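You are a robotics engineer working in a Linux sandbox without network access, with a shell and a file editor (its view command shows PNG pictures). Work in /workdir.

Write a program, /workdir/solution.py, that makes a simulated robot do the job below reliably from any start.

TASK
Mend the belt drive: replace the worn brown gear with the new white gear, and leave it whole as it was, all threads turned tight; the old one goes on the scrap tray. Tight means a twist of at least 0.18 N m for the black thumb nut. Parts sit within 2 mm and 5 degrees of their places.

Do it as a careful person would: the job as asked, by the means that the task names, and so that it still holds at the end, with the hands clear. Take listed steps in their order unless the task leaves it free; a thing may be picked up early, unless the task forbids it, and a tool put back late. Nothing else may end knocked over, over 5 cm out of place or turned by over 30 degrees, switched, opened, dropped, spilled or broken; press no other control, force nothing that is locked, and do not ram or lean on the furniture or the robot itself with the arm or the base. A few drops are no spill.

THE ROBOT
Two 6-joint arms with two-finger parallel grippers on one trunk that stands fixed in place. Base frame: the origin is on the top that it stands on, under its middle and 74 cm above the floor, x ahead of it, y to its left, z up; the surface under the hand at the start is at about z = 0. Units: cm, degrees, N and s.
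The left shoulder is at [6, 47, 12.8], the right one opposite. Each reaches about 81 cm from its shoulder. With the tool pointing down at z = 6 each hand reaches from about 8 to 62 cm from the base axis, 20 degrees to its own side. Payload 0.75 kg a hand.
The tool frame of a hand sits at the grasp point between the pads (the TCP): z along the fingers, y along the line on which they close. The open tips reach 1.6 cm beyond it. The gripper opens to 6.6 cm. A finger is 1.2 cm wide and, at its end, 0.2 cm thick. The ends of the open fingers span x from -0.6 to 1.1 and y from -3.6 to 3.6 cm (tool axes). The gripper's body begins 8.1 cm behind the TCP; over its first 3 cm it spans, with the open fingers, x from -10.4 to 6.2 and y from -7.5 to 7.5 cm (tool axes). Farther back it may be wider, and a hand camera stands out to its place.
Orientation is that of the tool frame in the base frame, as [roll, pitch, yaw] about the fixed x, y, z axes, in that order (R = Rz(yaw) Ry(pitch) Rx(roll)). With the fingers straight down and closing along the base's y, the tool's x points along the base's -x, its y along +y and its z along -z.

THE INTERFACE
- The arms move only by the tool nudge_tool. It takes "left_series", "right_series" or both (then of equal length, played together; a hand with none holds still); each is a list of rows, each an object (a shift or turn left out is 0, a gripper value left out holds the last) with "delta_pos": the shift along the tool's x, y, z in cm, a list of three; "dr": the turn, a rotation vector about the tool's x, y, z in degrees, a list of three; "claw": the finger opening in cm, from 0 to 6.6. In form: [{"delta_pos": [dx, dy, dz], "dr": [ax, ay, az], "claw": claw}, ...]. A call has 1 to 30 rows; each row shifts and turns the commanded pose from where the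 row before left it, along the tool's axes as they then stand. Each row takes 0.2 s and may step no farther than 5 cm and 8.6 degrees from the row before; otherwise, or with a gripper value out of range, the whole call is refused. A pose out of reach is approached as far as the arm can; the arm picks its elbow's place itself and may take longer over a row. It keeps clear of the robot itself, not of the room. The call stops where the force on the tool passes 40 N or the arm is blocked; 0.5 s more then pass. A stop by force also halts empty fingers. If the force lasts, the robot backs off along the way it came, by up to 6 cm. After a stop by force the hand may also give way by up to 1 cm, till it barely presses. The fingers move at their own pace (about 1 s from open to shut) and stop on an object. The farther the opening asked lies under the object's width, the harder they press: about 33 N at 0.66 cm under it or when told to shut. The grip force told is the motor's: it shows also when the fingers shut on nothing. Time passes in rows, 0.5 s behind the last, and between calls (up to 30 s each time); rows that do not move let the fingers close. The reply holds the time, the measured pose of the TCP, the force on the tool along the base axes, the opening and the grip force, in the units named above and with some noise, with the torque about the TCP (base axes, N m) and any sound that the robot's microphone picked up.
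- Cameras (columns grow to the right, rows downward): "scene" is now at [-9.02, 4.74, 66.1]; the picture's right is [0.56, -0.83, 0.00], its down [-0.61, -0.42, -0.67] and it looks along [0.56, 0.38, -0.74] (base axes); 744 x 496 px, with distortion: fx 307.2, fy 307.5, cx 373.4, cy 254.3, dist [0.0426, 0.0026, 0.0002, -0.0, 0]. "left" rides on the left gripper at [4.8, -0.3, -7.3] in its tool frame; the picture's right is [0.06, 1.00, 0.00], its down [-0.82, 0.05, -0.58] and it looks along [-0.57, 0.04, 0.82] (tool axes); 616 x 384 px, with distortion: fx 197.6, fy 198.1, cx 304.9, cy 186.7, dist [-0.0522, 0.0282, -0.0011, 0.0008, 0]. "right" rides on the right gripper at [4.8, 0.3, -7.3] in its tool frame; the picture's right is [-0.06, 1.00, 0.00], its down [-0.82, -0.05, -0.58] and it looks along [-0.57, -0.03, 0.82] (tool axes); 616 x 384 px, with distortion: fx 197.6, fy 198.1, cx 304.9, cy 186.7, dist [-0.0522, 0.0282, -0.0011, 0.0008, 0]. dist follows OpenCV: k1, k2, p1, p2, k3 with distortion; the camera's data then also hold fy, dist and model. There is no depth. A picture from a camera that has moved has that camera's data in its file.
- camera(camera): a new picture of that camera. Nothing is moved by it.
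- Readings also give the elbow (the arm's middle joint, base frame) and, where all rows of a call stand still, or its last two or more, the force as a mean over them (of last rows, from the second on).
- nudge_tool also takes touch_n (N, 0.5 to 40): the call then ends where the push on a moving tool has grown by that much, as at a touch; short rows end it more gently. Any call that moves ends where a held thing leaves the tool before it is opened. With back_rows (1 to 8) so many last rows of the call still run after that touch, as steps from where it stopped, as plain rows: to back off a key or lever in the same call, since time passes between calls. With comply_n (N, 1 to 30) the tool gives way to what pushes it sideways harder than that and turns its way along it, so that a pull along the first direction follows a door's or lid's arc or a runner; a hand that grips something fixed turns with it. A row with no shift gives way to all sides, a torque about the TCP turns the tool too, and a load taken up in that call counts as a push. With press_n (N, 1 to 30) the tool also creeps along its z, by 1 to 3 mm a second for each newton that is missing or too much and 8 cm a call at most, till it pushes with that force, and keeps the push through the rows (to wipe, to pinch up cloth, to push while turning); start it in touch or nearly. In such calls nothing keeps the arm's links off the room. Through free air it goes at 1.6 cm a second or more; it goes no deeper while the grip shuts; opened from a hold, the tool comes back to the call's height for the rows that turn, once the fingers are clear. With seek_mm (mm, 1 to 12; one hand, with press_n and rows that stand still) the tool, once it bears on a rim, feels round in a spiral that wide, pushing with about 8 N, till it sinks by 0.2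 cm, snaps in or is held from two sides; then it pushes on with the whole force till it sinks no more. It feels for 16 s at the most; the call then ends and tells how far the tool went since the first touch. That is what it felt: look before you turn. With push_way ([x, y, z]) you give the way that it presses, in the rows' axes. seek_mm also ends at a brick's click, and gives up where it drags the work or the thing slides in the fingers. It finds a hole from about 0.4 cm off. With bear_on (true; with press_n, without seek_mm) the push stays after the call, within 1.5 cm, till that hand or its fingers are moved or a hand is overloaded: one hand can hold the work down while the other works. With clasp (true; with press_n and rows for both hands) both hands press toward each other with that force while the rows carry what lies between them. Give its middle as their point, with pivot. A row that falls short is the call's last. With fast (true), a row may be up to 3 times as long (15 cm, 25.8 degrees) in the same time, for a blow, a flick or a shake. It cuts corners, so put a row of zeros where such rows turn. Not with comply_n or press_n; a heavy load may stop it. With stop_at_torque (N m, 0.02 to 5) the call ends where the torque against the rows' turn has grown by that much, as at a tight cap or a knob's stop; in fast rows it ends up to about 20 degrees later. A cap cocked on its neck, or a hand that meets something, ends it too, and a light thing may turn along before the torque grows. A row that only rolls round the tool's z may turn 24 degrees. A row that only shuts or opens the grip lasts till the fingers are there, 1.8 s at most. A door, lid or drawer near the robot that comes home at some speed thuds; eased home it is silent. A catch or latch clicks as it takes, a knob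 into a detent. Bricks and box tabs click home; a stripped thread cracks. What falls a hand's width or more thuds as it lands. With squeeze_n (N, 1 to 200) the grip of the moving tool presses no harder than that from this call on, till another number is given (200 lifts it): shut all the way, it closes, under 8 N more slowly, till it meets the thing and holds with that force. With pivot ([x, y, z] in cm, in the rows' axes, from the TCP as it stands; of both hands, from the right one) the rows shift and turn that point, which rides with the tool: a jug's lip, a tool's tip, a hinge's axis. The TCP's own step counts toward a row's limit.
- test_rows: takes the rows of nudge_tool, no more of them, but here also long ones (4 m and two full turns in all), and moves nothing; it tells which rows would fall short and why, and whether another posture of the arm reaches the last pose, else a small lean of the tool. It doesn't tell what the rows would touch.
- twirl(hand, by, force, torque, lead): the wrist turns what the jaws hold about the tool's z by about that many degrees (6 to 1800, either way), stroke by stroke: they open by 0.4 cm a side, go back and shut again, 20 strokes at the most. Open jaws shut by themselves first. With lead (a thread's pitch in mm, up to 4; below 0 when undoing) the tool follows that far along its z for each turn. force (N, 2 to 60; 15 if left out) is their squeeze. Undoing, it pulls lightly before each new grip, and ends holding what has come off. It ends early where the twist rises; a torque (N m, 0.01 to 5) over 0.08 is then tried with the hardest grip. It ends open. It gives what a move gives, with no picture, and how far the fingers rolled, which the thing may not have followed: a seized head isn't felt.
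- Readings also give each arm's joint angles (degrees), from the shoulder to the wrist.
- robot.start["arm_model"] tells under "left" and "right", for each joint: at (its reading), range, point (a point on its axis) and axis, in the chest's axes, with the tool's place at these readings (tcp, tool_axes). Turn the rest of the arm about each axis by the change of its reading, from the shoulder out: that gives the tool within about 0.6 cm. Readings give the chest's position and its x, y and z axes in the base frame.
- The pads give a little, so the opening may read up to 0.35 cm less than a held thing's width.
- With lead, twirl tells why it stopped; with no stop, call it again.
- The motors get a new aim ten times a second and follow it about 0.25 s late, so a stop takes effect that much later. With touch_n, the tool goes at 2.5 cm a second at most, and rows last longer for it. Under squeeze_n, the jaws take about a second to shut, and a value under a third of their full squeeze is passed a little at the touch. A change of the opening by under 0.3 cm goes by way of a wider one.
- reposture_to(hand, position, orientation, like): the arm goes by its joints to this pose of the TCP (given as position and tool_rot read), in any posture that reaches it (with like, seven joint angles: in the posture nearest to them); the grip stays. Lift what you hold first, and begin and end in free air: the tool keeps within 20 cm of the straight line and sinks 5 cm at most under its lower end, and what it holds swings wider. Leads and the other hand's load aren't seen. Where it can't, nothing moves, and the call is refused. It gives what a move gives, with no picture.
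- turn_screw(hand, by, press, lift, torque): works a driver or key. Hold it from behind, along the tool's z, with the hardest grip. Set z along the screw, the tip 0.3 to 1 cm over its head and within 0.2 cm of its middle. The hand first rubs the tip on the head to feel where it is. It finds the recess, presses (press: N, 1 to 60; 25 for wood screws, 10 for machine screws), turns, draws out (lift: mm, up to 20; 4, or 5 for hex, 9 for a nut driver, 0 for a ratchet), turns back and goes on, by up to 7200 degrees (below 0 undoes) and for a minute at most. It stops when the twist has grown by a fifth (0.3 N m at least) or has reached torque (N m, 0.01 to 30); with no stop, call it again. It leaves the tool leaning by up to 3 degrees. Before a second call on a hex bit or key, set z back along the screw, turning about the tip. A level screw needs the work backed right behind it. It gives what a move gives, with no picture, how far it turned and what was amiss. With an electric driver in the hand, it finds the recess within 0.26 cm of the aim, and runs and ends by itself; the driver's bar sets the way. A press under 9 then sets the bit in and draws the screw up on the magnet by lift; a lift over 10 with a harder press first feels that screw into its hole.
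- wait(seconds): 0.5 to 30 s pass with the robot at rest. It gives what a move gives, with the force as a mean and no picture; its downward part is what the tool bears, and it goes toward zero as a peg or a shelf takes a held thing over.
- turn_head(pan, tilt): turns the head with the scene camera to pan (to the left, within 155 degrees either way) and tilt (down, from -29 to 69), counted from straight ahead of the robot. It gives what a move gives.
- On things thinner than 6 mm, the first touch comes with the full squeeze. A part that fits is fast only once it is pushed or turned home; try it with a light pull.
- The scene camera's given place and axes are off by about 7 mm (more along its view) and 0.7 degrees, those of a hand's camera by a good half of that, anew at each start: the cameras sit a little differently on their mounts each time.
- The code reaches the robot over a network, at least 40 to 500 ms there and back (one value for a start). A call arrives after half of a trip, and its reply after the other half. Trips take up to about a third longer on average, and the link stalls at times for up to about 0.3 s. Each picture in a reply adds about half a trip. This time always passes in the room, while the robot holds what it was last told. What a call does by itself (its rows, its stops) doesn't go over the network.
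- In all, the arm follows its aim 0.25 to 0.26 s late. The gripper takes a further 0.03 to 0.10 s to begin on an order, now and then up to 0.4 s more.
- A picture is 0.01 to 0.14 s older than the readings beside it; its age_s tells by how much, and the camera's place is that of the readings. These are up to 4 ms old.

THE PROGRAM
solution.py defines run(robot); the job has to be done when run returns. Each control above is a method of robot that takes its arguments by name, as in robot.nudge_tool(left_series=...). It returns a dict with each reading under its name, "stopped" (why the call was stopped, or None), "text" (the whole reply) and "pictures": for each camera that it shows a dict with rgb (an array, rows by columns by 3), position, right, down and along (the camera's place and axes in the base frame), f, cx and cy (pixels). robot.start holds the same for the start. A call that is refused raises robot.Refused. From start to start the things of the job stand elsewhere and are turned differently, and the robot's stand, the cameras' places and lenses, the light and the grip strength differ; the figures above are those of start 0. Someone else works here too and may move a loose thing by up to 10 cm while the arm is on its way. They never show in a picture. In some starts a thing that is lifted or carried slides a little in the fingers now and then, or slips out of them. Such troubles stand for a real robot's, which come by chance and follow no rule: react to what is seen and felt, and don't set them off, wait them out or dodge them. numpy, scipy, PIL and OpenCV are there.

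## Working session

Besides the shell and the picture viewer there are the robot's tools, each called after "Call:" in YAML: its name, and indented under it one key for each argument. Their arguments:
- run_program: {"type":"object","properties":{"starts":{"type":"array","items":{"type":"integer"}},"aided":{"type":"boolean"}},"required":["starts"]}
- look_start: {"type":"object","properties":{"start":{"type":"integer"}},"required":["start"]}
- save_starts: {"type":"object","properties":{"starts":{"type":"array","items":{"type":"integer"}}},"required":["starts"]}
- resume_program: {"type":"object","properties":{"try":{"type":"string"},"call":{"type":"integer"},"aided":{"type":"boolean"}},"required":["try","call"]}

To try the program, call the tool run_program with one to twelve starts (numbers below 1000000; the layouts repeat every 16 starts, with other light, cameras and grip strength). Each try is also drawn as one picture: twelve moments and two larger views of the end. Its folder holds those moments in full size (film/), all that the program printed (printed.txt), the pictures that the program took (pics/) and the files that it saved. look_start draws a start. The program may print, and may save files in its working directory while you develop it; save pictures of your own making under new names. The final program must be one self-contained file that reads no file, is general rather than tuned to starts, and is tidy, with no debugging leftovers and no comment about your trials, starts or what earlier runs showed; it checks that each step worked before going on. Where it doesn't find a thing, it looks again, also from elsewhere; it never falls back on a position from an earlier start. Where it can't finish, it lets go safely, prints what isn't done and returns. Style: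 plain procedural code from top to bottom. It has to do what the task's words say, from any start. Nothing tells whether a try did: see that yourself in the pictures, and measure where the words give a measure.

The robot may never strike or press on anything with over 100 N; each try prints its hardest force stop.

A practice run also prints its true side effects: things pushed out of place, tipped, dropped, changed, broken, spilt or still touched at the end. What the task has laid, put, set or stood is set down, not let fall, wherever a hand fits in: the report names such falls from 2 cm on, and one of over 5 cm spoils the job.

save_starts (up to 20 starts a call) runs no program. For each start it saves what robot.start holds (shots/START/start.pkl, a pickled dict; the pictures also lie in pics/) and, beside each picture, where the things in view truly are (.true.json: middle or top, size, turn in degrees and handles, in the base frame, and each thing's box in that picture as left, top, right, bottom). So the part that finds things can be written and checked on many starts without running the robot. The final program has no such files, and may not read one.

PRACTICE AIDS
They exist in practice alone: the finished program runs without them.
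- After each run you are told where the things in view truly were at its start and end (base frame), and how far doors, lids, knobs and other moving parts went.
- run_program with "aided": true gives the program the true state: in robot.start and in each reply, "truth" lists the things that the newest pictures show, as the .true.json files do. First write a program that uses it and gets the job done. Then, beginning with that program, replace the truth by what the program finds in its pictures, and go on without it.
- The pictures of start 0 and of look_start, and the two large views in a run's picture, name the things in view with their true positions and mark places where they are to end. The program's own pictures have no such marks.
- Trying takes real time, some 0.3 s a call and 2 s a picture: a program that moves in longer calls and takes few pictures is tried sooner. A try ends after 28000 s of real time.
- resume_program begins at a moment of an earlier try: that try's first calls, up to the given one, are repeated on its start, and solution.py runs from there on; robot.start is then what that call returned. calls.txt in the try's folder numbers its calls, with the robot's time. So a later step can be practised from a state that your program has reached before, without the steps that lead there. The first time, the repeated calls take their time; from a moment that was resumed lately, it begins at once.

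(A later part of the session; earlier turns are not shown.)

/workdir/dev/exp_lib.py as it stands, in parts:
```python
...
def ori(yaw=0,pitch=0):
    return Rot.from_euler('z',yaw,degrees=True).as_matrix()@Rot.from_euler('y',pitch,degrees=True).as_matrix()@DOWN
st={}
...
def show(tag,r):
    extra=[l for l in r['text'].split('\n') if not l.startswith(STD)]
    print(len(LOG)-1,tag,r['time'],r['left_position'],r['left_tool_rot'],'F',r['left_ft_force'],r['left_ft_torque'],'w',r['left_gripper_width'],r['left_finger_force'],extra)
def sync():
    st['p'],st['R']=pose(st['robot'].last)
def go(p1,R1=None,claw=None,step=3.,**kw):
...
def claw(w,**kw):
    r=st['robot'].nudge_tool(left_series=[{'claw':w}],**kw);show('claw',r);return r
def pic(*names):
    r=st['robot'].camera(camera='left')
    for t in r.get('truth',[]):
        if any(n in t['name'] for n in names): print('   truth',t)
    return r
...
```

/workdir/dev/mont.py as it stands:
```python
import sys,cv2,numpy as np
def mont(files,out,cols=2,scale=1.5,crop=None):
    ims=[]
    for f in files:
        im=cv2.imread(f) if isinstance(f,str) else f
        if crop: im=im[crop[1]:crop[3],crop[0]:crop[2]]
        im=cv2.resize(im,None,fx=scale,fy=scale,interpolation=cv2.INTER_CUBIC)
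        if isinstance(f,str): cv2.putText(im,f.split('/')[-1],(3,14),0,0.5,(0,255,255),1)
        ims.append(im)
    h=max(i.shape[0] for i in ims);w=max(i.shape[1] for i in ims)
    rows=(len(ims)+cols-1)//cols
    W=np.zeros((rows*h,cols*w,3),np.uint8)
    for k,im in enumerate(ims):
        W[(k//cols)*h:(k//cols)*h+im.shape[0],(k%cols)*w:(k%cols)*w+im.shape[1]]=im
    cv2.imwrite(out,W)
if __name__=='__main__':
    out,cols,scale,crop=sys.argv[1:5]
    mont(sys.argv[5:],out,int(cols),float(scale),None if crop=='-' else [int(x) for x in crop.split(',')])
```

```bash
cd /workdir; grep -v truth runs/003_start0/printed.txt | cut -c1-150 | sed -e 's/\[-\?0\.[0-9]*, -\?0\.[0-9]*, -\?0\.[0-9]*\] w/w/' | awk 'NR<50 || NR>66 || NR%2==0'; P=runs/003_start0/pics; f=($P/*left.png); python3 dev/mont.py tmp/a.png 3 1 - ${f[3]} ${f[5]} ${f[6]} ${f[7]} ${f[8]} ${f[9]} ${f[10]} ${f[13]} ${f[15]}
```

```text
1 go [24. 30. 22.] 2.0 [24.1, 30.0, 22.23] [179.8, 0.5, -179.9] F [0.5, 0.5, 5.3] w 6.59 0.1 []
2 claw 2.8 [24.13, 29.97, 22.15] [179.7, 0.5, -179.9] F [-0.4, 0.4, 4.8] w 6.59 0.1 []
4 claw 3.9 [24.14, 29.96, 22.13] [179.8, 0.5, -179.9] F [2.7, -0.4, 5.8] w 4.99 0.2 []
6 claw 4.9 [24.14, 29.95, 22.11] [179.8, 0.5, -179.8] F [1.7, -0.8, 5.0] w 3.52 0.1 []
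8 claw 6.0 [24.14, 29.92, 22.09] [179.8, 0.5, -179.8] F [2.6, -1.4, 5.8] w 1.99 0.0 []
10 claw 7.1 [24.14, 29.91, 22.06] [179.8, 0.5, -179.8] F [2.4, -1.2, 5.6] w 0.99 0.1 []
12 claw 8.2 [24.13, 29.91, 22.05] [179.8, 0.5, -179.8] F [1.7, 0.7, 3.8] w 0.0 26.3 []
14 claw 9.7 [24.12, 29.93, 22.04] [179.8, 0.5, -179.8] F [-0.3, -0.3, 2.6] w 4.48 0.1 []
15 go [29.5 35.8 14. ] 11.1 [29.82, 35.74, 14.48] [179.9, 0.5, -179.8] F [0.1, -1.0, 4.7] w 4.48 0.1 []
16 go [29.65 35.8  14.  ] 11.8 [29.87, 35.72, 14.41] [179.9, 0.5, -179.9] F [0.3, -1.1, 4.7] w 4.48 0.0 []
17 go [29.8 35.8 14. ] 12.6 [29.92, 35.79, 14.25] [179.8, 0.3, -179.9] F [-1.9, 0.6, 2.7] w 4.48 0.0 []
18 go [29.95 35.8  14.  ] 13.4 [30.01, 35.88, 14.13] [179.7, 0.1, -179.9] F [-3.6, 2.1, 1.1] w 4.48 0.1 []
19 go [30.1 35.8 14. ] 14.2 [30.02, 35.88, 14.0] [179.6, 0.0, -179.9] F [-5.9, 2.3, -1.1] w 4.48 0.0 []
20 go [30.25 35.8  14.  ] 14.9 [30.05, 35.87, 13.97] [179.6, 0.0, -179.9] F [-6.5, 1.8, -1.3] w 4.48 0.0 []
21 go [30.1 35.8 14. ] 15.7 [30.06, 35.87, 13.98] [179.6, 0.0, -179.9] F [-2.5, -0.2, 0.3] w 4.48 0.1 []
22 go [29.95 35.8  14.  ] 16.5 [30.07, 35.87, 13.98] [179.6, 0.0, -179.9] F [1.8, -1.2, 1.8] w 4.48 0.1 []
23 go [29.8 35.8 14. ] 17.3 [30.06, 35.83, 13.96] [179.6, 0.0, -179.8] F [8.7, -3.7, 1.7] w 4.48 0.1 []
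24 go [29.65 35.8  14.  ] 18.0 [29.95, 35.85, 13.96] [179.6, 0.0, -179.8] F [8.6, -3.9, 1.5] w 4.48 0.1 []
25 go [29.5 35.8 14. ] 18.8 [29.75, 35.85, 13.9] [179.5, 0.0, -179.9] F [9.1, -3.0, 2.1] w 4.48 0.0 []
26 go [29.35 35.8  14.  ] 19.6 [29.53, 35.83, 13.92] [179.5, -0.1, -179.9] F [9.2, -3.1, 2.7] w 4.48 0.1 []
27 go [29.2 35.8 14. ] 20.4 [29.44, 35.85, 13.96] [179.6, 0.1, -179.8] F [8.9, -2.9, 1.2] w 4.48 0.1 []
28 go [29.05 35.8  14.  ] 21.1 [29.32, 35.86, 13.93] [179.6, 0.0, -179.8] F [9.1, -4.5, 1.9] w 4.48 0.0 []
29 go [28.9 35.8 14. ] 21.9 [29.16, 35.82, 13.9] [179.6, 0.1, -179.8] F [8.9, -3.8, 2.0] w 4.48 0.0 []
30 go [28.75 35.8  14.  ] 22.7 [29.0, 35.77, 13.95] [179.6, 0.1, -179.8] F [8.9, -4.1, 2.2] w 4.48 0.1 []
31 go [28.9 35.8 14. ] 23.5 [28.99, 35.77, 13.94] [179.6, 0.1, -179.8] F [4.9, -2.1, -0.1] w 4.48 0.0 []
32 go [29.05 35.8  14.  ] 24.3 [28.99, 35.78, 13.94] [179.6, 0.1, -179.9] F [2.6, -2.0, 0.5] w 4.48 0.1 []
33 go [29.2 35.8 14. ] 25.0 [29.02, 35.81, 13.94] [179.6, 0.1, -179.9] F [-5.3, 1.3, -0.8] w 4.48 0.0 []
34 go [29.35 35.8  14.  ] 25.8 [29.08, 35.83, 13.85] [179.5, 0.0, 180.0] F [-6.6, 3.0, -2.0] w 4.48 0.1 []
35 go [29.5 35.8 14. ] 26.6 [29.21, 35.87, 13.87] [179.5, 0.0, 180.0] F [-7.2, 3.3, -3.6] w 4.48 0.0 []
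36 go [29.5  35.95 14.  ] 27.4 [29.25, 35.94, 13.89] [179.5, 0.0, 180.0] F [-4.9, 2.3, -3.1] w 4.48 0.0 []
37 go [29.5 36.1 14. ] 28.1 [29.36, 36.12, 13.89] [179.5, 0.0, 180.0] F [-3.2, 1.2, 0.3] w 4.48 0.1 []
38 go [29.5  36.25 14.  ] 28.9 [29.42, 36.25, 13.88] [179.6, 0.0, 180.0] F [-2.8, 0.4, 0.1] w 4.48 0.1 []
39 go [29.5 36.4 14. ] 29.7 [29.47, 36.36, 13.9] [179.6, 0.1, -179.9] F [1.8, -2.1, 0.5] w 4.48 0.0 []
40 go [29.5  36.55 14.  ] 30.5 [29.55, 36.5, 13.89] [179.6, 0.1, 180.0] F [3.3, -3.0, 1.0] w 4.48 0.1 []
41 go [29.5 36.4 14. ] 31.2 [29.55, 36.5, 13.89] [179.6, 0.1, 180.0] F [2.1, -0.4, -1.2] w 4.48 0.1 []
42 go [29.5  36.25 14.  ] 32.0 [29.52, 36.46, 13.89] [179.6, 0.1, -179.8] F [-0.8, 0.6, -1.5] w 4.48 0.0 []
43 go [29.5 36.1 14. ] 32.8 [29.5, 36.34, 13.91] [179.6, 0.1, -179.8] F [-2.5, 1.6, 0.2] w 4.48 0.1 []
44 go [29.5  35.95 14.  ] 33.6 [29.4, 36.17, 13.91] [179.6, 0.1, -179.9] F [-4.7, 3.3, -1.0] w 4.48 0.2 []
45 go [29.5 35.8 14. ] 34.3 [29.36, 36.02, 13.91] [179.6, 0.1, -179.9] F [-5.0, 3.2, -1.2] w 4.48 0.0 []
46 go [29.5  35.65 14.  ] 35.1 [29.34, 35.93, 13.86] [179.5, 0.0, -179.9] F [-5.5, 3.5, -1.0] w 4.48 0.0 []
47 go [29.5 35.5 14. ] 35.9 [29.36, 35.77, 13.87] [179.5, 0.0, -179.8] F [-5.7, 2.8, -2.8] w 4.48 0.0 []
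48 go [29.5  35.35 14.  ] 36.7 [29.32, 35.62, 13.85] [179.5, 0.0, -179.8] F [-6.3, 3.1, -0.6] w 4.48 0.1 []
49 go [29.5 35.2 14. ] 37.5 [29.29, 35.5, 13.77] [179.5, -0.1, -179.8] F [-6.4, 4.5, -1.9] w 4.48 0.1 []
50 go [29.5  35.05 14.  ] 38.2 [29.34, 35.41, 13.8] [179.5, -0.1, -179.8] F [-7.1, 5.4, -2.5] w 4.48 0.1 []
51 go [29.5 35.2 14. ] 39.0 [29.35, 35.41, 13.82] [179.5, -0.1, -179.8] F [-3.8, 2.5, -1.2] w 4.48 0.0 []
52 go [29.5  35.35 14.  ] 39.8 [29.37, 35.41, 13.83] [179.5, 0.0, 180.0] F [-3.0, 0.3, -2.5] w 4.48 0.1 []
53 go [29.5 35.5 14. ] 40.5 [29.44, 35.53, 13.85] [179.5, 0.0, 180.0] F [1.4, -1.3, -1.6] w 4.48 0.1 []
54 go [29.5  35.65 14.  ] 41.3 [29.49, 35.66, 13.84] [179.5, 0.0, 180.0] F [3.2, -1.1, -0.8] w 4.48 0.1 []
55 go [29.5 35.8 14. ] 42.1 [29.52, 35.73, 13.84] [179.5, 0.0, 180.0] F [6.7, -4.0, 0.5] w 4.48 0.0 []
56 go [29.5  35.8  14.15] 42.9 [29.53, 35.78, 13.84] [179.5, 0.0, 180.0] F [2.5, -1.9, -3.0] w 4.48 0.0 []
58 go [29.5  35.8  14.45] 44.4 [29.4, 35.87, 13.89] [179.3, -0.5, 180.0] F [0.4, -0.3, -6.1] w 4.48 0.1 []
60 go [29.5  35.8  14.75] 46.0 [29.43, 35.86, 14.27] [179.3, -0.4, 180.0] F [0.4, -0.6, -6.1] w 4.48 0.0 []
62 go [29.5  35.8  14.45] 47.8 [29.48, 35.83, 14.31] [179.4, -0.2, 180.0] F [6.0, -3.2, 1.3] w 4.48 0.1 []
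64 go [29.5  35.8  14.15] 49.3 [29.6, 35.79, 14.2] [179.6, 0.1, 180.0] F [6.5, -2.8, 3.7] w 4.48 0.1 []
66 go [29.5  35.8  13.85] 50.9 [29.61, 35.81, 13.95] [179.7, 0.4, -180.0] F [3.3, -2.3, 3.9] w 4.48 0.1 []
68 go [29.5  35.8  13.55] 52.4 [29.65, 35.76, 13.88] [179.8, 0.6, -180.0] F [0.9, -0.2, 5.5] w 4.48 0.0 []
70 go [29.5  35.8  13.25] 54.0 [29.63, 35.78, 13.55] [179.8, 0.6, -180.0] F [-0.1, -0.9, 6.4] w 4.48 0.0 []
72 go [29.5  35.8  13.55] 55.5 [29.61, 35.79, 13.52] [179.8, 0.6, -180.0] F [-1.3, 0.1, -0.9] w 4.48 0.0 []
73 go [29.5 35.8 13.7] 56.3 [29.55, 35.83, 13.53] [179.7, 0.3, 180.0] F [-1.5, 1.0, -2.0] w 4.48 0.1 []
74 go [29.5  35.8  13.85] 57.1 [29.42, 35.92, 13.56] [179.5, 0.0, 180.0] F [-2.5, 1.2, -4.8] w 4.48 0.0 []
75 go [29.5 35.8 14. ] 57.9 [29.41, 35.9, 13.67] [179.4, -0.1, 180.0] F [-2.3, 1.1, -5.9] w 4.48 0.0 []
76 go [29.59 35.7  14.33] 58.6 [29.46, 35.84, 13.81] [179.6, -0.2, 179.9] F [-1.2, -0.9, -7.3] w 4.48 0.1 []
77 go [29.63 35.66 14.52] 59.4 [29.47, 35.69, 13.99] [179.9, -0.2, 179.8] F [-1.1, -1.1, -6.7] w 4.48 0.0 []
78 go [29.66 35.77 14.53] 60.2 [29.52, 35.87, 14.03] [-180.0, -0.3, -179.8] F [0.1, -0.5, -7.3] w 4.48 0.0 []
79 go [29.64 35.7  14.5 ] 61.0 [29.64, 35.79, 14.18] [-179.7, 0.3, -179.8] F [4.2, -2.7, -0.3] w 4.48 0.1 []
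81 go [29.64 35.7  12.1 ] 62.6 [29.68, 35.8, 12.41] [-179.2, 1.4, -179.9] F [1.4, -0.5, 5.8] w 4.48 0.2 []
82 go [29.46 35.7  10.99] 63.4 [29.51, 35.86, 11.34] [-179.8, 0.1, -179.8] F [1.8, 0.0, 5.3] w 4.48 0.1 []
83 go [29.45 35.64 10.95] 64.2 [29.48, 35.86, 11.11] [-179.9, -0.3, -179.9] F [-1.5, 1.0, 3.0] w 4.48 0.1 []
84 go [29.47 35.58 11.14] 65.0 [29.44, 35.77, 11.12] [-180.0, -0.4, 179.8] F [-1.3, 1.2, -0.5] w 4.48 0.0 []
85 go [29.53 35.61 11.32] 65.8 [29.42, 35.85, 11.14] [179.4, -0.2, 179.9] F [-2.0, 0.8, -3.2] w 4.48 0.0 []
87 claw 67.9 [29.44, 35.85, 11.16] [179.4, -0.2, -179.9] F [-1.1, 1.0, -0.2] w 2.5 16.4 []
89 twirl 131.3 [30.08, 35.82, 11.5] [179.1, 0.4, 177.4] F [-0.4, 0.8, -1.4] w 6.6 0.0 ['fingers rolled: -360.0', 'strokes: 4']
91 twirl 174.4 [29.68, 35.83, 11.51] [179.3, 0.8, 176.2] F [-0.7, 0.9, -1.4] w 5.76 0.0 ['fingers rolled: -360.0', 'strokes: 4']
93 twirl 244.5 [29.6, 35.83, 11.6] [179.3, 1.5, 173.9] F [0.7, 0.4, 0.1] w 6.56 0.0 ['fingers rolled: -360.0', 'strokes: 4']
95 twirl 336.6 [29.6, 35.78, 11.44] [-178.8, -0.3, -59.3] F [0.8, 1.2, 1.4] w 6.53 0.0 ['fingers rolled: -335.0', 'strokes: 6']
97 twirl 403.4 [29.5, 35.95, 11.05] [-178.8, -0.4, -53.8] F [0.5, 1.2, 0.3] w 6.6 0.0 ['fingers rolled: -321.0', 'strokes: 3']
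99 twirl 470.5 [29.32, 36.17, 11.15] [-179.0, 0.0, -50.6] F [0.9, 0.5, 0.9] w 6.55 0.1 ['fingers rolled: -360.0', 'strokes: 4']
```

View /workdir/tmp/a.png

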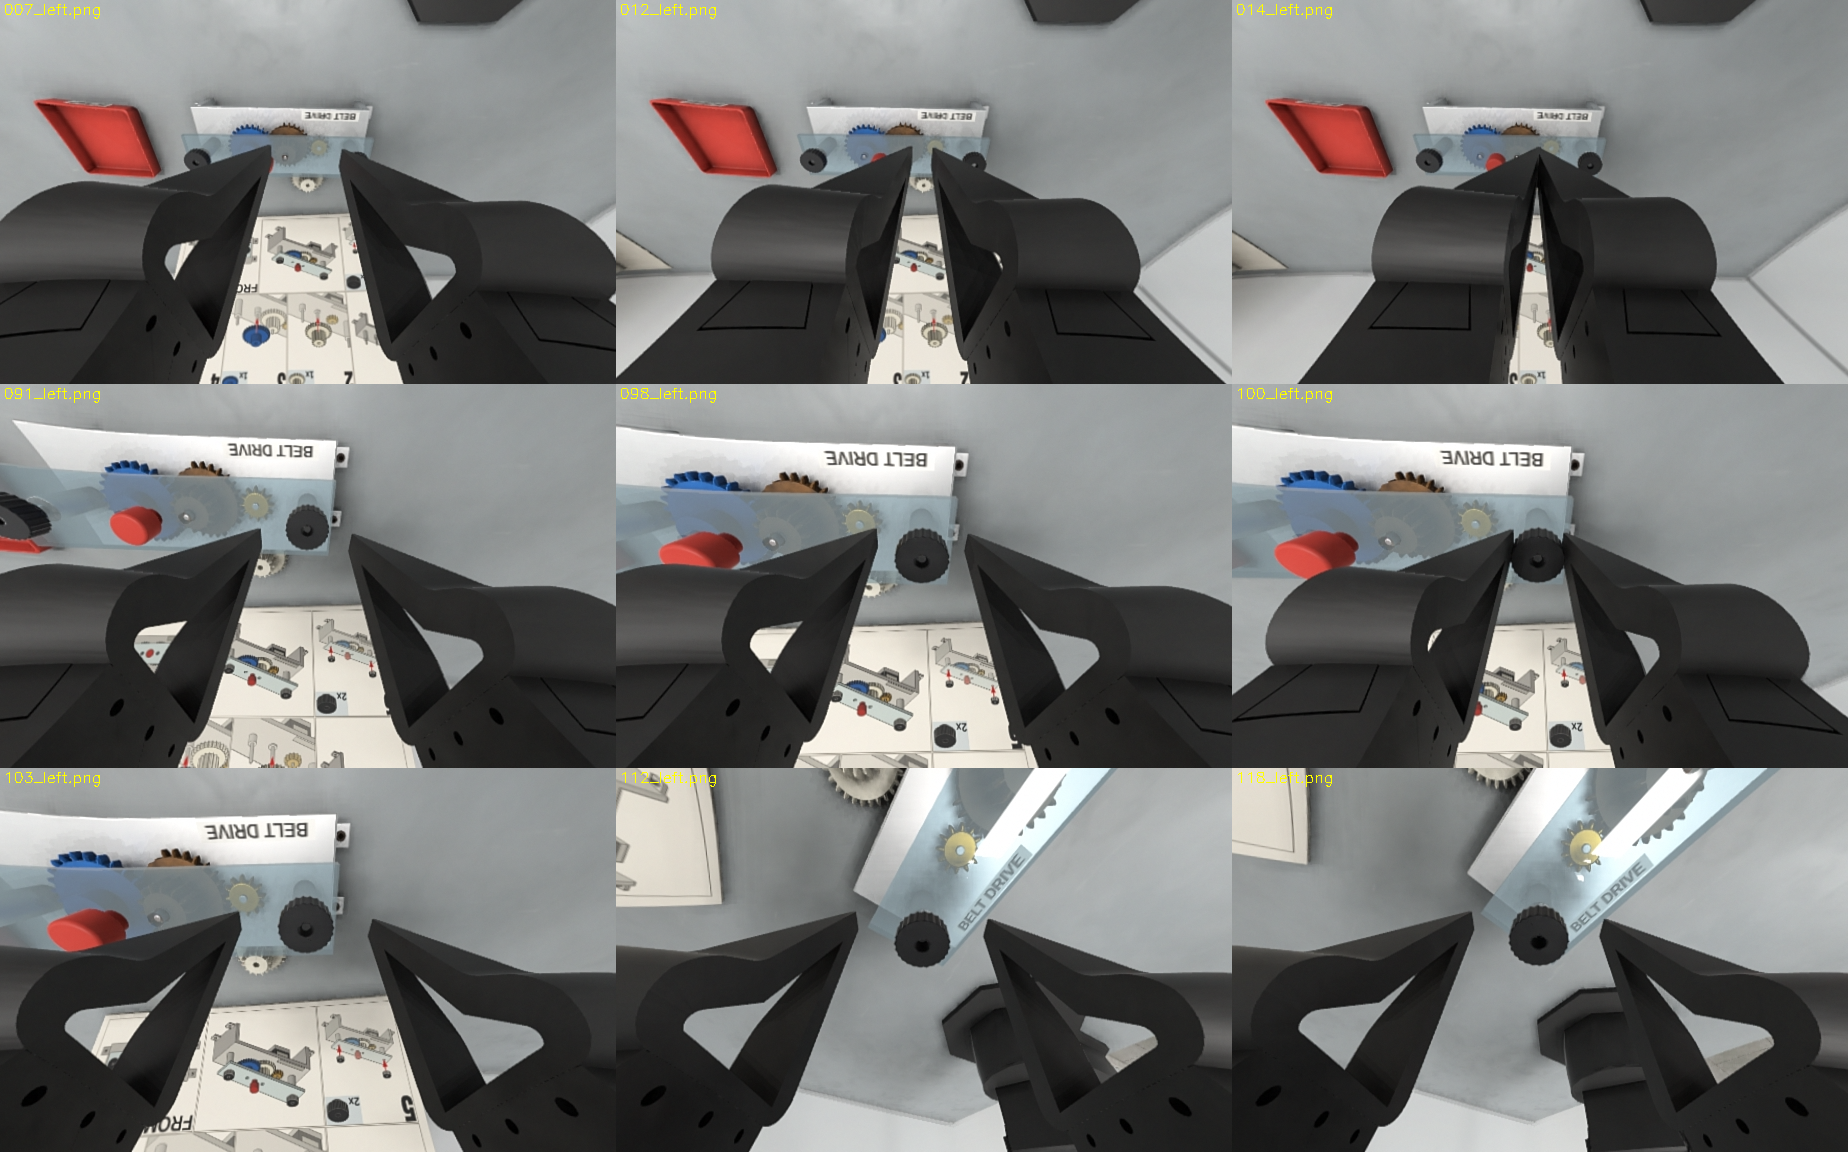

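```bash
cd /workdir && cat >> dev/exp_lib.py <<'EOF'
def dither(shift=(0,0,0),R1=None,amp=1.0,n=10):
    robot=st['robot']
    p0,R0=st['p'],st['R']
    if R1 is None: R1=R0
    p1=p0+shift
    rad=p1-[6,47,0];rad[2]=0;rad/=np.linalg.norm(rad);tan=np.cross([0,0,1],rad)
    way=[]
    for k in range(n):
        a=amp*(1-k/n*0.8)*(-1)**k
        way.append((p1+a*(0.4*rad+0.2*tan+np.array([0,0,0.55])),Rot.from_rotvec(np.radians(-a*1.2*tan+a*0.4*rad)).as_matrix()@R1))
    way.append((p1,R1))
    rows=[]
    for p,R in way:
        rows.append({'delta_pos':(R0.T@(p-p0)).tolist(),'dr':np.degrees(Rot.from_matrix(R0.T@R).as_rotvec()).tolist()});p0,R0=p,R
    r=robot.nudge_tool(left_series=rows);st['p'],st['R']=p1,R1
    show(f'dither {p1}',r);return r
def settle(p,R,n=2):
    dither()
    for i in range(n):
        sync()
        dither(np.array(p)-st['p'],R)
    sync()
def T(name):
    return [np.array(t.get('centre',t.get('top'))) for t in st['robot'].start['truth'] if name in t['name']]
EOF
cat > tmp/e.py <<'EOF'
Z=np.array([0,0,1.])
def roll(deg,**kw):
    n=int(np.ceil(abs(deg)/23.9))
    r=st['robot'].nudge_tool(left_series=[{'dr':[0,0,deg/n]}]*n,**kw);show('roll',r)
    print('    ',r["left joints allow a turn about the tool's z of"],r['left_joint angles'])
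    st['R']=st['R']@Rot.from_euler('z',deg,degrees=True).as_matrix()
    return r
def unscrew(p):
    go(p+3*Z,ori(),claw=4);settle(p+3*Z,ori(),1);go(p+.3*Z,step=1);settle(p,ori(),1);pic()
    hi,lo=st['robot'].last["left joints allow a turn about the tool's z of"]
    roll(hi-20)
    for i in range(12):
        claw(0,squeeze_n=200)
        roll(-300)
        z0=st['robot'].last['left_position'][2]
        r=go(st['p']+0.9*Z)
        if r['left_position'][2]-z0>0.35:
            break
        go(st['p']-(0.9-0.083)*Z)
        claw(3.6);roll(300)
    pic('nut')
    go(st['p']+3*Z);pic('nut')
    roll(300-(hi-20));pic('nut')
def put(p,w):
    go(np.r_[st['p'][:2],17]);go(np.r_[p[:2],17],ori());go(p+2*Z);settle(p+2*Z,ori(),1);go(p-0.5*Z,step=0.4);claw(w);go(p+3*Z);pic('gear','nut');go(np.r_[p[:2],17])
def take(p,w):
    go(np.r_[p[:2],17],ori(),claw=w);go(p+3*Z);settle(p+3*Z,ori(),1);pic();go(p+.3*Z,step=1);settle(p,ori(),1);pic();claw(0);pic()
    go(p+1.5*Z,step=.4);pic();go(p+3*Z,step=.4);pic();go(p+5*Z,step=.4);pic('gear')
def main(robot):
    c=T('cover')[0]*[1,1,0]
    if np.linalg.norm(T('white')[0][:2]-[37.6,30.7])>.1:
        go(c+[-3,3,24],ori())
        for w in [6.6,4,2,0]:
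            claw(w);pic()
        claw(6.6)
        for d,y in [([0,0,16],0),([0,8.8,15],0),([0,-8.8,15],0),([0,0,17],-90),([0,0,17],90)]:
            go(c+d,ori(0));go(c+d,ori(y));settle(c+d,ori(y),1);pic()
        return
    unscrew(c+[0,8.8,11.3]);put(np.array([20,34,2.0]),4)
    go(c+[0,8.8,17]);go(c+[0,8.8,13]);pic();go(c+[0,8.8,17]);go(c+[0,-8.8,17])
    unscrew(c+[0,-8.8,11.3]);put(np.array([20,28,2.0]),4)
    take(c+[0,-1.35,11.7],3.5);put(np.array([30,55,3.0]),3.5)
    take(c+[0,-3.5,9.1],3.5);put(np.array([19,20,2.7]),3.5)
    take(c+[0,0.8,8.3],4.5);put(np.array([31.5,0,3.3]),4.5)
    claw(6.6)
    for d,R in [([0,0,17],ori()),([0,0,13],ori()),([0,8.8,13],ori()),([0,-8.8,13],ori()),([0,0,15],ori(-90)),([0,0,15],ori(0)),([0,0,15],ori(90)),([-5,0,15],ori(0,-30)),([-6,4,11],ori(0,-55)),([-6,-4,11],ori(0,-55))]:
        go(c+d,R);pic()
    go(c+[-4,0,20],ori())
EOF
cat dev/exp_lib.py tmp/e.py > solution.py
```

```text
(no output)
```

Call:
run_program:
  starts: [0,1,3,6]
  aided: true

```text
start 0: the program ran to its end; ended at 368 s after 244 calls; force stops 0; side effects: none; picture: runs/004_start0/film.png
truly, at the start (base frame, cm): white gear middle [37.6, 30.7, 1.5], turned -112.0 degrees; blue gear middle [29.5, 23.5, 7.5], turned -90.0 degrees; gear cover middle [29.5, 27.0, 10.1], turned -90.0 degrees; black thumb nut middle [29.5, 35.8, 10.0], turned -90.0 degrees; black thumb nut middle [29.5, 18.2, 10.0], turned -90.0 degrees; worn brown gear middle [29.5, 27.8, 6.9], turned -90.0 degrees; scrap tray top [31.5, 0.0, 0.4], turned -93.0 degrees; feeder leaflet middle [57.4, -54.0, 13.3], turned -90.0 degrees; drive leaflet middle [56.4, 27.8, 13.3], turned -86.0 degrees; green sensor middle [26.5, -19.5, 2.8], turned -90.0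 degrees; sensor stand middle [26.5, -19.5, 0.9], turned -90.0 degrees
truly, at the end (base frame, cm): white gear middle [37.6, 30.7, 1.5], turned -112.0 degrees; blue gear middle [19.1, 19.9, 1.1], turned -90.0 degrees; gear cover middle [30.5, 56.4, 1.4], turned -89.0 degrees; black thumb nut middle [20.0, 33.9, 0.8], turned 18.0 degrees; black thumb nut middle [20.1, 27.9, 0.8], turned 44.0 degrees; worn brown gear middle [31.7, -0.1, 1.9], turned -90.0 degrees; scrap tray top [31.5, 0.0, 0.4], turned -93.0 degrees; drive leaflet middle [56.4, 27.8, 13.3], turned -86.0 degrees; scrap tray middle [31.5, 0.0, 1.1], turned -93.0 degrees; feeder leaflet middle [57.4, -54.0, 13.3], turned -90.0 degrees; green sensor middle [26.5, -19.5, 2.8], turned -90.0 degrees; orange bridge middle [11.0, -8.0, 1.1], turned -86.0 degrees; sensor stand middle [26.5, -19.5, 0.9], turned -90.0 degrees
 -0.19, -0.02] w 4.52 0.0 []
   truth {'name': 'white gear', 'centre': [37.6, 30.7, 1.5], 'size': [5.9, 5.9, 3.0], 'yaw': -112.0, 'tilt': 0, 'foot_top_z': [0.0, 3.0]}
   truth {'name': 'blue gear', 'centre': [19.1, 19.9, 1.1], 'size': [5.9, 5.9, 2.2], 'yaw': -90.0, 'tilt': 0, 'foot_top_z': [0.0, 2.2]}
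   truth {'name': 'gear cover', 'centre': [30.5, 56.4, 1.4], 'size': [20.8, 5.0, 2.8], 'yaw': -89.0, 'tilt': 0, 'foot_top_z': [0.0, 2.8]}
   truth {'name': 'black thumb nut', 'centre': [20.0, 33.9, 0.8], 'size': [2.6, 2.6, 1.5], 'yaw': 18.0, 'tilt': 0, 'foot_top_z': [0.0, 1.5]}
   truth {'name': 'black thumb nut', 'centre': [20.1, 27.9, 0.8], 'size': [2.6, 2.6, 1.5], 'yaw': 44.0, 'tilt': 0, 'foot_top_z': [0.0, 1.5]}
   truth {'name': 'worn brown gear', 'centre': [31.7, -0.1, 1.9], 'size': [5.9, 5.9, 3.0], 'yaw': -90.0, 'tilt': 0, 'foot_top_z': [0.4, 3.4]}
222 go [31.5  0.  17. ] 341.6 [31.45, 0.13, 15.93] [179.3, -0.6, 179.7] F [-3.6, 8.0, -5.2] [-0.17, -0.18, 0.03] w 4.52 0.0 []
223 claw 342.8 [31.48, 0.13, 16.06] [179.3, -0.4, 179.7] F [2.6, -4.3, 0.0] [0.12, 0.18, -0.02] w 6.58 0.0 []
224 go [29.5 27.  17. ] 345.5 [29.57, 26.84, 16.65] [-179.9, -0.3, 179.6] F [7.4, -7.1, 2.8] [0.31, 0.2, 0.02] w 6.58 0.2 []
226 go [29.5 27.  13. ] 346.6 [29.57, 26.84, 13.23] [-179.0, 0.3, 179.6] F [1.2, -1.7, 4.6] [0.27, 0.16, 0.02] w 6.58 0.1 []
228 go [29.5 35.8 13. ] 347.8 [29.7, 35.48, 12.79] [-179.2, -0.1, 179.7] F [8.3, -4.3, 0.8] [-0.02, -0.18, -0.03] w 6.58 0.0 []
230 go [29.5 18.2 13. ] 349.7 [29.21, 18.3, 12.94] [-179.3, -0.1, 179.6] F [-7.0, 7.0, -3.3] [-0.32, -0.13, 0.0] w 6.58 0.1 []
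232 go [29.5 27.  15. ] 353.0 [29.65, 26.64, 14.67] [-179.7, 0.4, 89.7] F [8.0, -7.1, -0.3] [-0.17, -0.12, 0.01] w 6.58 0.0 []
234 go [29.5 27.  15. ] 356.3 [29.56, 26.81, 14.72] [-179.5, -0.4, 179.4] F [6.3, -5.0, -1.4] [-0.13, -0.34, -0.02] w 6.58 0.2 []
236 go [29.5 27.  15. ] 359.6 [29.54, 26.86, 14.69] [179.6, -0.3, -90.5] F [4.0, -4.0, -0.1] [-0.02, 0.12, 0.04] w 6.58 0.1 []
238 go [24.5 27.  15. ] 363.1 [24.56, 27.0, 14.86] [-179.5, 29.8, -179.6] F [3.2, -6.6, 2.8] [0.27, 0.15, 0.16] w 6.58 0.1 []
240 go [23.5 31.  11. ] 364.5 [23.63, 30.73, 11.18] [-177.5, 54.7, -178.2] F [0.9, -1.3, 2.9] [-0.17, 0.25, -0.14] w 6.58 0.0 []
242 go [23.5 23.  11. ] 365.8 [23.5, 23.11, 11.0] [-179.2, 55.1, -179.8] F [1.5, 7.0, -0.4] [-0.15, 0.09, -0.27] w 6.58 0.0 []
244 go [25.5 27.  20. ] 368.1 [25.38, 27.08, 19.72] [-179.2, 0.5, 179.6] F [-6.2, 5.3, -4.9] [-0.17, -0.15, 0.0] w 6.58 0.0 []

start 1: the program ran to its end; ended at 62 s after 35 calls; force stops 0; side effects: none; picture: runs/004_start1/film.png
truly, at the start (base frame, cm): white gear middle [25.7, 40.2, 1.5], turned -163.0 degrees; blue gear middle [39.5, 23.5, 7.5], turned -90.0 degrees; gear cover middle [39.5, 27.0, 10.1], turned -90.0 degrees; black thumb nut middle [39.5, 35.8, 10.0], turned -90.0 degrees; black thumb nut middle [39.5, 18.2, 10.0], turned -90.0 degrees; worn brown gear middle [39.5, 27.8, 6.9], turned -90.0 degrees; scrap tray top [41.5, 0.0, 0.4], turned -93.0 degrees; drive leaflet middle [59.7, 30.7, 13.3], turned -103.0 degrees; green sensor middle [36.5, -19.5, 2.8], turned -90.0 degrees; blue pusher middle [15.0, -24.0, 2.5], turned -98.0 degrees; sensor stand middle [36.5, -19.5, 0.9], turned -90.0 degrees; feeder leaflet middle [67.4, -54.0, 13.3], turned -90.0 degrees
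truly, at the end (base frame, cm): white gear middle [25.7, 40.2, 1.5], turned -163.0 degrees; blue gear middle [39.5, 23.5, 7.5], turned -90.0 degrees; gear cover middle [39.5, 27.0, 10.1], turned -90.0 degrees; black thumb nut middle [39.5, 35.8, 10.0], turned -90.0 degrees; black thumb nut middle [39.5, 18.2, 10.0], turned -90.0 degrees; worn brown gear middle [39.5, 27.8, 6.9], turned -90.0 degrees; scrap tray top [41.5, 0.0, 0.4], turned -93.0 degrees; drive leaflet middle [59.7, 30.7, 13.3], turned -103.0 degrees; scrap tray middle [41.5, 0.0, 1.1], turned -93.0 degrees; green sensor middle [36.5, -19.5, 2.8], turned -90.0 degrees; blue pusher middle [15.0, -24.0, 2.5], turned -98.0 degrees; sensor stand middle [36.5, -19.5, 0.9], turned -90.0 degrees; orange bridge middle [21.0, -8.0, 1.1], turned -86.0 degrees; feeder leaflet middle [67.4, -54.0, 13.3], turned -90.0 degrees
.64, 27.12, 16.39] [-179.9, 0.3, -180.0] F [1.8, 0.2, 5.0] [0.16, 0.28, -0.03] w 6.62 0.1 []
12 go [39.5 27.  16. ] 12.7 [39.64, 27.12, 16.36] [-179.9, 0.2, -180.0] F [0.9, -0.3, 5.2] [0.12, 0.3, -0.04] w 6.62 0.0 []
13 dither [39.5 27.  16. ] 15.6 [39.51, 27.07, 16.03] [179.7, -0.1, 180.0] F [-6.0, 3.6, -0.7] [0.18, -0.02, 0.01] w 6.62 0.0 []
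14 dither [39.5 27.  16. ] 18.6 [39.47, 26.98, 15.82] [180.0, -0.1, -180.0] F [-1.6, 1.0, 0.4] [0.05, 0.11, 0.01] w 6.62 0.0 []
16 go [39.5 35.8 15. ] 20.5 [39.95, 35.68, 14.46] [179.9, -0.7, -179.8] F [12.5, -4.5, 1.5] [0.23, 0.22, 0.01] w 6.62 0.0 []
17 go [39.5 35.8 15. ] 21.4 [39.91, 35.68, 14.45] [179.9, -0.7, -179.9] F [12.5, -4.8, 0.9] [0.18, 0.22, -0.01] w 6.62 0.1 []
18 dither [39.5 35.8 15. ] 24.4 [39.61, 35.65, 14.62] [-179.9, -0.5, -179.9] F [7.1, -1.7, -0.9] [-0.14, -0.12, 0.0] w 6.62 0.1 []
19 dither [39.5 35.8 15. ] 27.4 [39.45, 35.77, 14.9] [179.9, -0.1, -180.0] F [4.5, -1.1, -2.1] [-0.16, -0.17, 0.03] w 6.62 0.1 []
21 go [39.5 18.2 15. ] 29.8 [39.22, 18.36, 15.35] [-180.0, 0.7, 179.6] F [-10.3, 9.0, -3.7] [-0.32, -0.13, 0.01] w 6.62 0.1 []
22 go [39.5 18.2 15. ] 30.8 [39.27, 18.34, 15.38] [-180.0, 0.7, 179.6] F [-10.5, 8.6, -4.5] [-0.28, -0.2, 0.0] w 6.62 0.0 []
23 dither [39.5 18.2 15. ] 33.7 [39.37, 18.36, 15.42] [179.9, 0.6, 179.6] F [-2.2, 1.3, 0.8] [0.3, 0.2, 0.02] w 6.62 0.2 []
24 dither [39.5 18.2 15. ] 36.7 [39.4, 18.18, 15.11] [180.0, 0.0, -179.9] F [-6.1, 5.2, -1.6] [0.04, 0.17, -0.02] w 6.62 0.0 []
26 go [39.5 27.  17. ] 38.6 [39.84, 26.87, 16.19] [179.6, -0.4, -179.7] F [12.9, -7.5, 2.5] [0.23, 0.2, 0.01] w 6.62 0.0 []
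27 go [39.5 27.  17. ] 42.0 [39.75, 26.9, 16.27] [-179.5, -0.3, 90.1] F [1.7, -2.5, -1.9] [-0.01, -0.25, 0.0] w 6.62 0.1 []
28 dither [39.5 27.  17. ] 45.0 [39.8, 26.95, 16.3] [-179.6, -0.3, 90.0] F [6.6, -3.0, -1.3] [0.13, -0.06, -0.02] w 6.62 0.0 []
29 dither [39.5 27.  17. ] 48.0 [39.45, 27.08, 17.01] [-179.8, 0.0, 90.0] F [3.8, -2.3, -2.2] [-0.15, -0.09, 0.02] w 6.62 0.1 []
31 go [39.5 27.  17. ] 51.8 [39.43, 27.03, 17.07] [180.0, -0.1, 179.9] F [0.5, 0.5, -2.4] [0.02, -0.13, -0.02] w 6.62 0.1 []
32 go [39.5 27.  17. ] 55.2 [39.41, 26.93, 17.16] [-180.0, 0.0, -90.2] F [-3.5, 1.9, -4.0] [0.01, -0.2, 0.01] w 6.62 0.1 []
33 dither [39.5 27.  17. ] 58.2 [39.49, 26.95, 17.21] [-179.8, 0.0, -90.0] F [0.8, -0.6, -1.6] [0.14, -0.02, 0.0] w 6.62 0.1 []
34 dither [39.5 27.  17. ] 61.4 [39.38, 26.98, 17.0] [179.9, -0.1, -89.9] F [-0.3, 0.3, -1.7] [0.08, 0.07, -0.01] w 6.62 0.0 []

start 3: the program ran to its end; ended at 58 s after 35 calls; force stops 0; side effects: none; picture: runs/004_start3/film.png
truly, at the start (base frame, cm): white gear middle [38.9, 37.0, 1.5], turned -161.0 degrees; blue gear middle [39.5, 13.5, 7.5], turned -90.0 degrees; gear cover middle [39.5, 17.0, 10.1], turned -90.0 degrees; black thumb nut middle [39.5, 25.8, 10.0], turned -90.0 degrees; black thumb nut middle [39.5, 8.2, 10.0], turned -90.0 degrees; worn brown gear middle [39.5, 17.8, 6.9], turned -90.0 degrees; scrap tray top [41.5, -10.0, 0.4], turned -93.0 degrees; green sensor middle [36.5, -29.5, 2.8], turned -90.0 degrees; blue pusher middle [15.0, -34.0, 2.5], turned -98.0 degrees; sensor stand middle [36.5, -29.5, 0.9], turned -90.0 degrees; drive leaflet middle [62.1, 8.4, 13.3], turned -88.0 degrees; orange bridge middle [21.0, -18.0, 1.1], turned -86.0 degrees
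truly, at the end (base frame, cm): white gear middle [38.9, 37.0, 1.5], turned -161.0 degrees; blue gear middle [39.5, 13.5, 7.5], turned -90.0 degrees; gear cover middle [39.5, 17.0, 10.1], turned -90.0 degrees; black thumb nut middle [39.5, 25.8, 10.0], turned -90.0 degrees; black thumb nut middle [39.5, 8.2, 10.0], turned -90.0 degrees; worn brown gear middle [39.5, 17.8, 6.9], turned -90.0 degrees; scrap tray top [41.5, -10.0, 0.4], turned -93.0 degrees; drive leaflet middle [62.1, 8.4, 13.3], turned -88.0 degrees; scrap tray middle [41.5, -10.0, 1.1], turned -93.0 degrees; green sensor middle [36.5, -29.5, 2.8], turned -90.0 degrees; blue pusher middle [15.0, -34.0, 2.5], turned -98.0 degrees; sensor stand middle [36.5, -29.5, 0.9], turned -90.0 degrees; orange bridge middle [21.0, -18.0, 1.1], turned -86.0 degrees
7.05, 16.4] [179.9, 0.3, 179.8] F [-0.2, -0.5, 3.8] [0.28, 0.18, -0.02] w 6.55 0.0 []
12 go [39.5 17.  16. ] 11.6 [39.61, 17.04, 16.37] [179.9, 0.4, 179.9] F [1.0, -0.4, 4.2] [0.34, 0.21, -0.05] w 6.55 0.0 []
13 dither [39.5 17.  16. ] 14.4 [39.57, 17.07, 16.04] [179.7, 0.2, 179.8] F [-4.8, 3.0, -2.2] [-0.11, -0.29, -0.01] w 6.55 0.0 []
14 dither [39.5 17.  16. ] 17.4 [39.38, 17.0, 15.77] [-180.0, -0.3, -179.9] F [-0.5, 0.1, -0.2] [-0.22, -0.1, -0.03] w 6.55 0.1 []
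16 go [39.5 25.8 15. ] 18.9 [39.68, 25.84, 14.56] [179.6, -0.5, -179.8] F [11.1, -6.1, 0.9] [0.24, 0.24, 0.0] w 6.55 0.1 []
17 go [39.5 25.8 15. ] 19.8 [39.64, 25.88, 14.52] [179.6, -0.6, -179.9] F [10.9, -7.4, 1.1] [0.26, 0.25, 0.0] w 6.55 0.0 []
18 dither [39.5 25.8 15. ] 22.6 [39.55, 25.9, 14.64] [179.7, -0.5, -179.9] F [0.1, 0.3, -3.9] [-0.09, -0.34, -0.02] w 6.55 0.0 []
19 dither [39.5 25.8 15. ] 25.5 [39.45, 25.65, 14.84] [179.9, -0.1, 180.0] F [6.9, -3.6, -0.8] [-0.05, 0.1, -0.01] w 6.55 0.1 []
21 go [39.5  8.2 15. ] 27.6 [39.46, 8.23, 15.63] [-179.7, 0.7, 179.7] F [-10.5, 12.9, -4.9] [-0.27, -0.11, -0.05] w 6.55 0.0 []
22 go [39.5  8.2 15. ] 28.5 [39.51, 8.19, 15.64] [-179.7, 0.7, 179.7] F [-11.3, 13.2, -5.0] [-0.33, -0.12, 0.0] w 6.55 0.1 []
23 dither [39.5  8.2 15. ] 31.4 [39.6, 8.32, 15.51] [-180.0, 0.7, 180.0] F [0.4, -0.2, 1.3] [0.23, 0.18, 0.01] w 6.55 0.1 []
24 dither [39.5  8.2 15. ] 34.2 [39.51, 8.22, 15.09] [-179.7, 0.2, 180.0] F [-7.1, 7.0, -1.1] [0.0, -0.12, -0.02] w 6.55 0.1 []
26 go [39.5 17.  17. ] 35.7 [39.47, 16.82, 16.22] [179.5, -0.8, -179.9] F [11.9, -10.4, 3.8] [0.31, 0.18, -0.01] w 6.55 0.1 []
27 go [39.5 17.  17. ] 39.0 [39.48, 16.96, 16.28] [-179.2, -0.6, 90.3] F [5.4, -5.4, -2.0] [-0.07, 0.14, 0.03] w 6.55 0.1 []
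28 dither [39.5 17.  17. ] 41.9 [39.44, 16.93, 16.3] [-179.2, -0.5, 90.3] F [6.5, -4.2, -0.8] [0.01, -0.1, 0.0] w 6.55 0.1 []
29 dither [39.5 17.  17. ] 44.8 [39.44, 17.08, 16.91] [-179.8, -0.3, 89.8] F [-2.1, 0.5, -5.1] [-0.2, -0.36, 0.0] w 6.55 0.1 []
31 go [39.5 17.  17. ] 48.3 [39.54, 16.98, 17.05] [-179.8, 0.1, 179.9] F [3.3, -2.5, -2.1] [0.04, 0.21, 0.01] w 6.55 0.0 []
32 go [39.5 17.  17. ] 51.6 [39.55, 16.96, 17.13] [-179.9, -0.3, -90.4] F [4.3, -5.1, -2.4] [-0.05, -0.15, -0.02] w 6.55 0.1 []
33 dither [39.5 17.  17. ] 54.5 [39.53, 16.98, 17.18] [-179.9, -0.4, -90.0] F [8.3, -7.9, 2.2] [0.22, 0.31, 0.01] w 6.55 0.0 []
34 dither [39.5 17.  17. ] 57.4 [39.58, 17.07, 17.13] [-179.8, -0.1, -90.1] F [0.1, 0.1, -2.2] [-0.18, -0.08, 0.02] w 6.55 0.0 []

start 6: the program ran to its end; ended at 59 s after 35 calls; force stops 0; side effects: none; picture: runs/004_start6/film.png
truly, at the start (base frame, cm): white gear middle [35.2, 33.2, 1.5], turned -158.0 degrees; blue gear middle [24.5, 18.5, 7.5], turned -90.0 degrees; gear cover middle [24.5, 22.0, 10.1], turned -90.0 degrees; black thumb nut middle [24.5, 30.8, 10.0], turned -90.0 degrees; black thumb nut middle [24.5, 13.2, 10.0], turned -90.0 degrees; worn brown gear middle [24.5, 22.8, 6.9], turned -90.0 degrees; scrap tray top [26.5, -5.0, 0.4], turned -93.0 degrees; drive leaflet middle [51.3, 16.3, 13.3], turned -89.0 degrees; feeder leaflet middle [52.4, -59.0, 13.3], turned -90.0 degrees; green sensor middle [21.5, -24.5, 2.8], turned -90.0 degrees; sensor stand middle [21.5, -24.5, 0.9], turned -90.0 degrees
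truly, at the end (base frame, cm): white gear middle [35.2, 33.2, 1.5], turned -158.0 degrees; blue gear middle [24.5, 18.5, 7.5], turned -90.0 degrees; gear cover middle [24.5, 22.0, 10.1], turned -90.0 degrees; black thumb nut middle [24.5, 30.8, 10.0], turned -90.0 degrees; black thumb nut middle [24.5, 13.2, 10.0], turned -90.0 degrees; worn brown gear middle [24.5, 22.8, 6.9], turned -90.0 degrees; scrap tray top [26.5, -5.0, 0.4], turned -93.0 degrees; drive leaflet middle [51.3, 16.3, 13.3], turned -89.0 degrees; scrap tray middle [26.5, -5.0, 1.1], turned -93.0 degrees; feeder leaflet middle [52.4, -59.0, 13.3], turned -90.0 degrees; green sensor middle [21.5, -24.5, 2.8], turned -90.0 degrees; sensor stand middle [21.5, -24.5, 0.9], turned -90.0 degrees; orange bridge middle [6.0, -13.0, 1.1], turned -86.0 degrees
89, 16.28] [179.8, 0.6, 179.9] F [0.4, -2.0, 5.4] [0.28, 0.11, 0.03] w 6.58 0.1 []
12 go [24.5 22.  16. ] 12.3 [24.56, 21.9, 16.2] [179.8, 0.6, 179.9] F [0.5, -0.7, 5.8] [0.32, 0.19, -0.01] w 6.58 0.1 []
13 dither [24.5 22.  16. ] 15.2 [24.53, 22.01, 15.94] [179.5, 0.5, 179.7] F [-4.3, 3.8, -0.9] [-0.09, -0.19, 0.04] w 6.58 0.0 []
14 dither [24.5 22.  16. ] 18.1 [24.58, 22.11, 15.87] [179.8, -0.2, -179.9] F [0.9, -1.1, -0.7] [0.01, -0.09, -0.05] w 6.58 0.1 []
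16 go [24.5 30.8 15. ] 19.7 [24.61, 30.43, 14.89] [-179.9, -0.3, -179.7] F [6.9, -6.6, 2.8] [0.14, 0.27, 0.05] w 6.58 0.0 []
17 go [24.5 30.8 15. ] 20.6 [24.57, 30.47, 14.84] [-179.9, -0.3, -179.7] F [7.2, -6.6, 2.8] [0.15, 0.27, 0.04] w 6.58 0.0 []
18 dither [24.5 30.8 15. ] 23.4 [24.45, 30.84, 14.79] [179.9, -0.2, -179.6] F [1.1, -1.7, -2.5] [-0.01, -0.07, 0.03] w 6.58 0.1 []
19 dither [24.5 30.8 15. ] 26.4 [24.41, 30.82, 14.94] [-179.9, 0.0, 179.8] F [-0.9, 0.2, -4.3] [-0.16, -0.16, 0.03] w 6.58 0.2 []
21 go [24.5 13.2 15. ] 28.5 [24.56, 13.64, 15.31] [-179.9, 0.3, 179.7] F [-4.2, 9.0, -5.3] [-0.32, -0.12, 0.01] w 6.58 0.2 []
22 go [24.5 13.2 15. ] 29.4 [24.6, 13.57, 15.31] [-179.9, 0.3, 179.8] F [-4.5, 10.0, -3.4] [-0.33, -0.12, 0.04] w 6.58 0.1 []
23 dither [24.5 13.2 15. ] 32.3 [24.54, 13.18, 15.19] [-180.0, 0.4, 180.0] F [-1.8, 2.8, 0.2] [0.1, -0.05, -0.06] w 6.58 0.0 []
24 dither [24.5 13.2 15. ] 35.2 [24.61, 13.2, 15.01] [-180.0, 0.0, 179.9] F [-0.2, 0.2, 0.4] [0.09, -0.06, -0.04] w 6.58 0.0 []
26 go [24.5 22.  17. ] 36.9 [24.57, 21.66, 16.78] [-180.0, -0.1, -180.0] F [6.0, -9.8, 1.0] [-0.24, -0.26, -0.01] w 6.58 0.0 []
27 go [24.5 22.  17. ] 40.2 [24.45, 21.84, 16.79] [-179.7, -0.1, 90.3] F [4.0, -6.0, -0.3] [-0.15, -0.27, 0.01] w 6.58 0.0 []
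28 dither [24.5 22.  17. ] 43.1 [24.35, 21.94, 16.73] [-179.6, -0.4, 90.1] F [0.8, -2.2, -2.6] [-0.2, -0.28, 0.0] w 6.58 0.0 []
29 dither [24.5 22.  17. ] 46.0 [24.49, 22.05, 16.98] [-179.9, 0.1, 89.9] F [3.1, -3.7, 0.8] [0.24, 0.29, -0.01] w 6.58 0.1 []
31 go [24.5 22.  17. ] 49.5 [24.48, 22.04, 17.01] [180.0, 0.1, -180.0] F [2.1, -0.9, -1.7] [0.21, 0.26, -0.03] w 6.58 0.0 []
32 go [24.5 22.  17. ] 52.8 [24.52, 22.03, 17.03] [-179.9, -0.1, -90.5] F [0.6, -2.3, -1.5] [-0.16, -0.29, -0.03] w 6.58 0.1 []
33 dither [24.5 22.  17. ] 55.7 [24.6, 22.01, 17.09] [-179.8, -0.2, -89.9] F [0.3, 0.6, -1.2] [-0.2, 0.01, 0.03] w 6.58 0.0 []
34 dither [24.5 22.  17. ] 58.6 [24.42, 21.96, 17.09] [-179.9, -0.1, -89.9] F [1.9, -4.1, 2.3] [0.15, 0.0, -0.02] w 6.58 0.0 []
```

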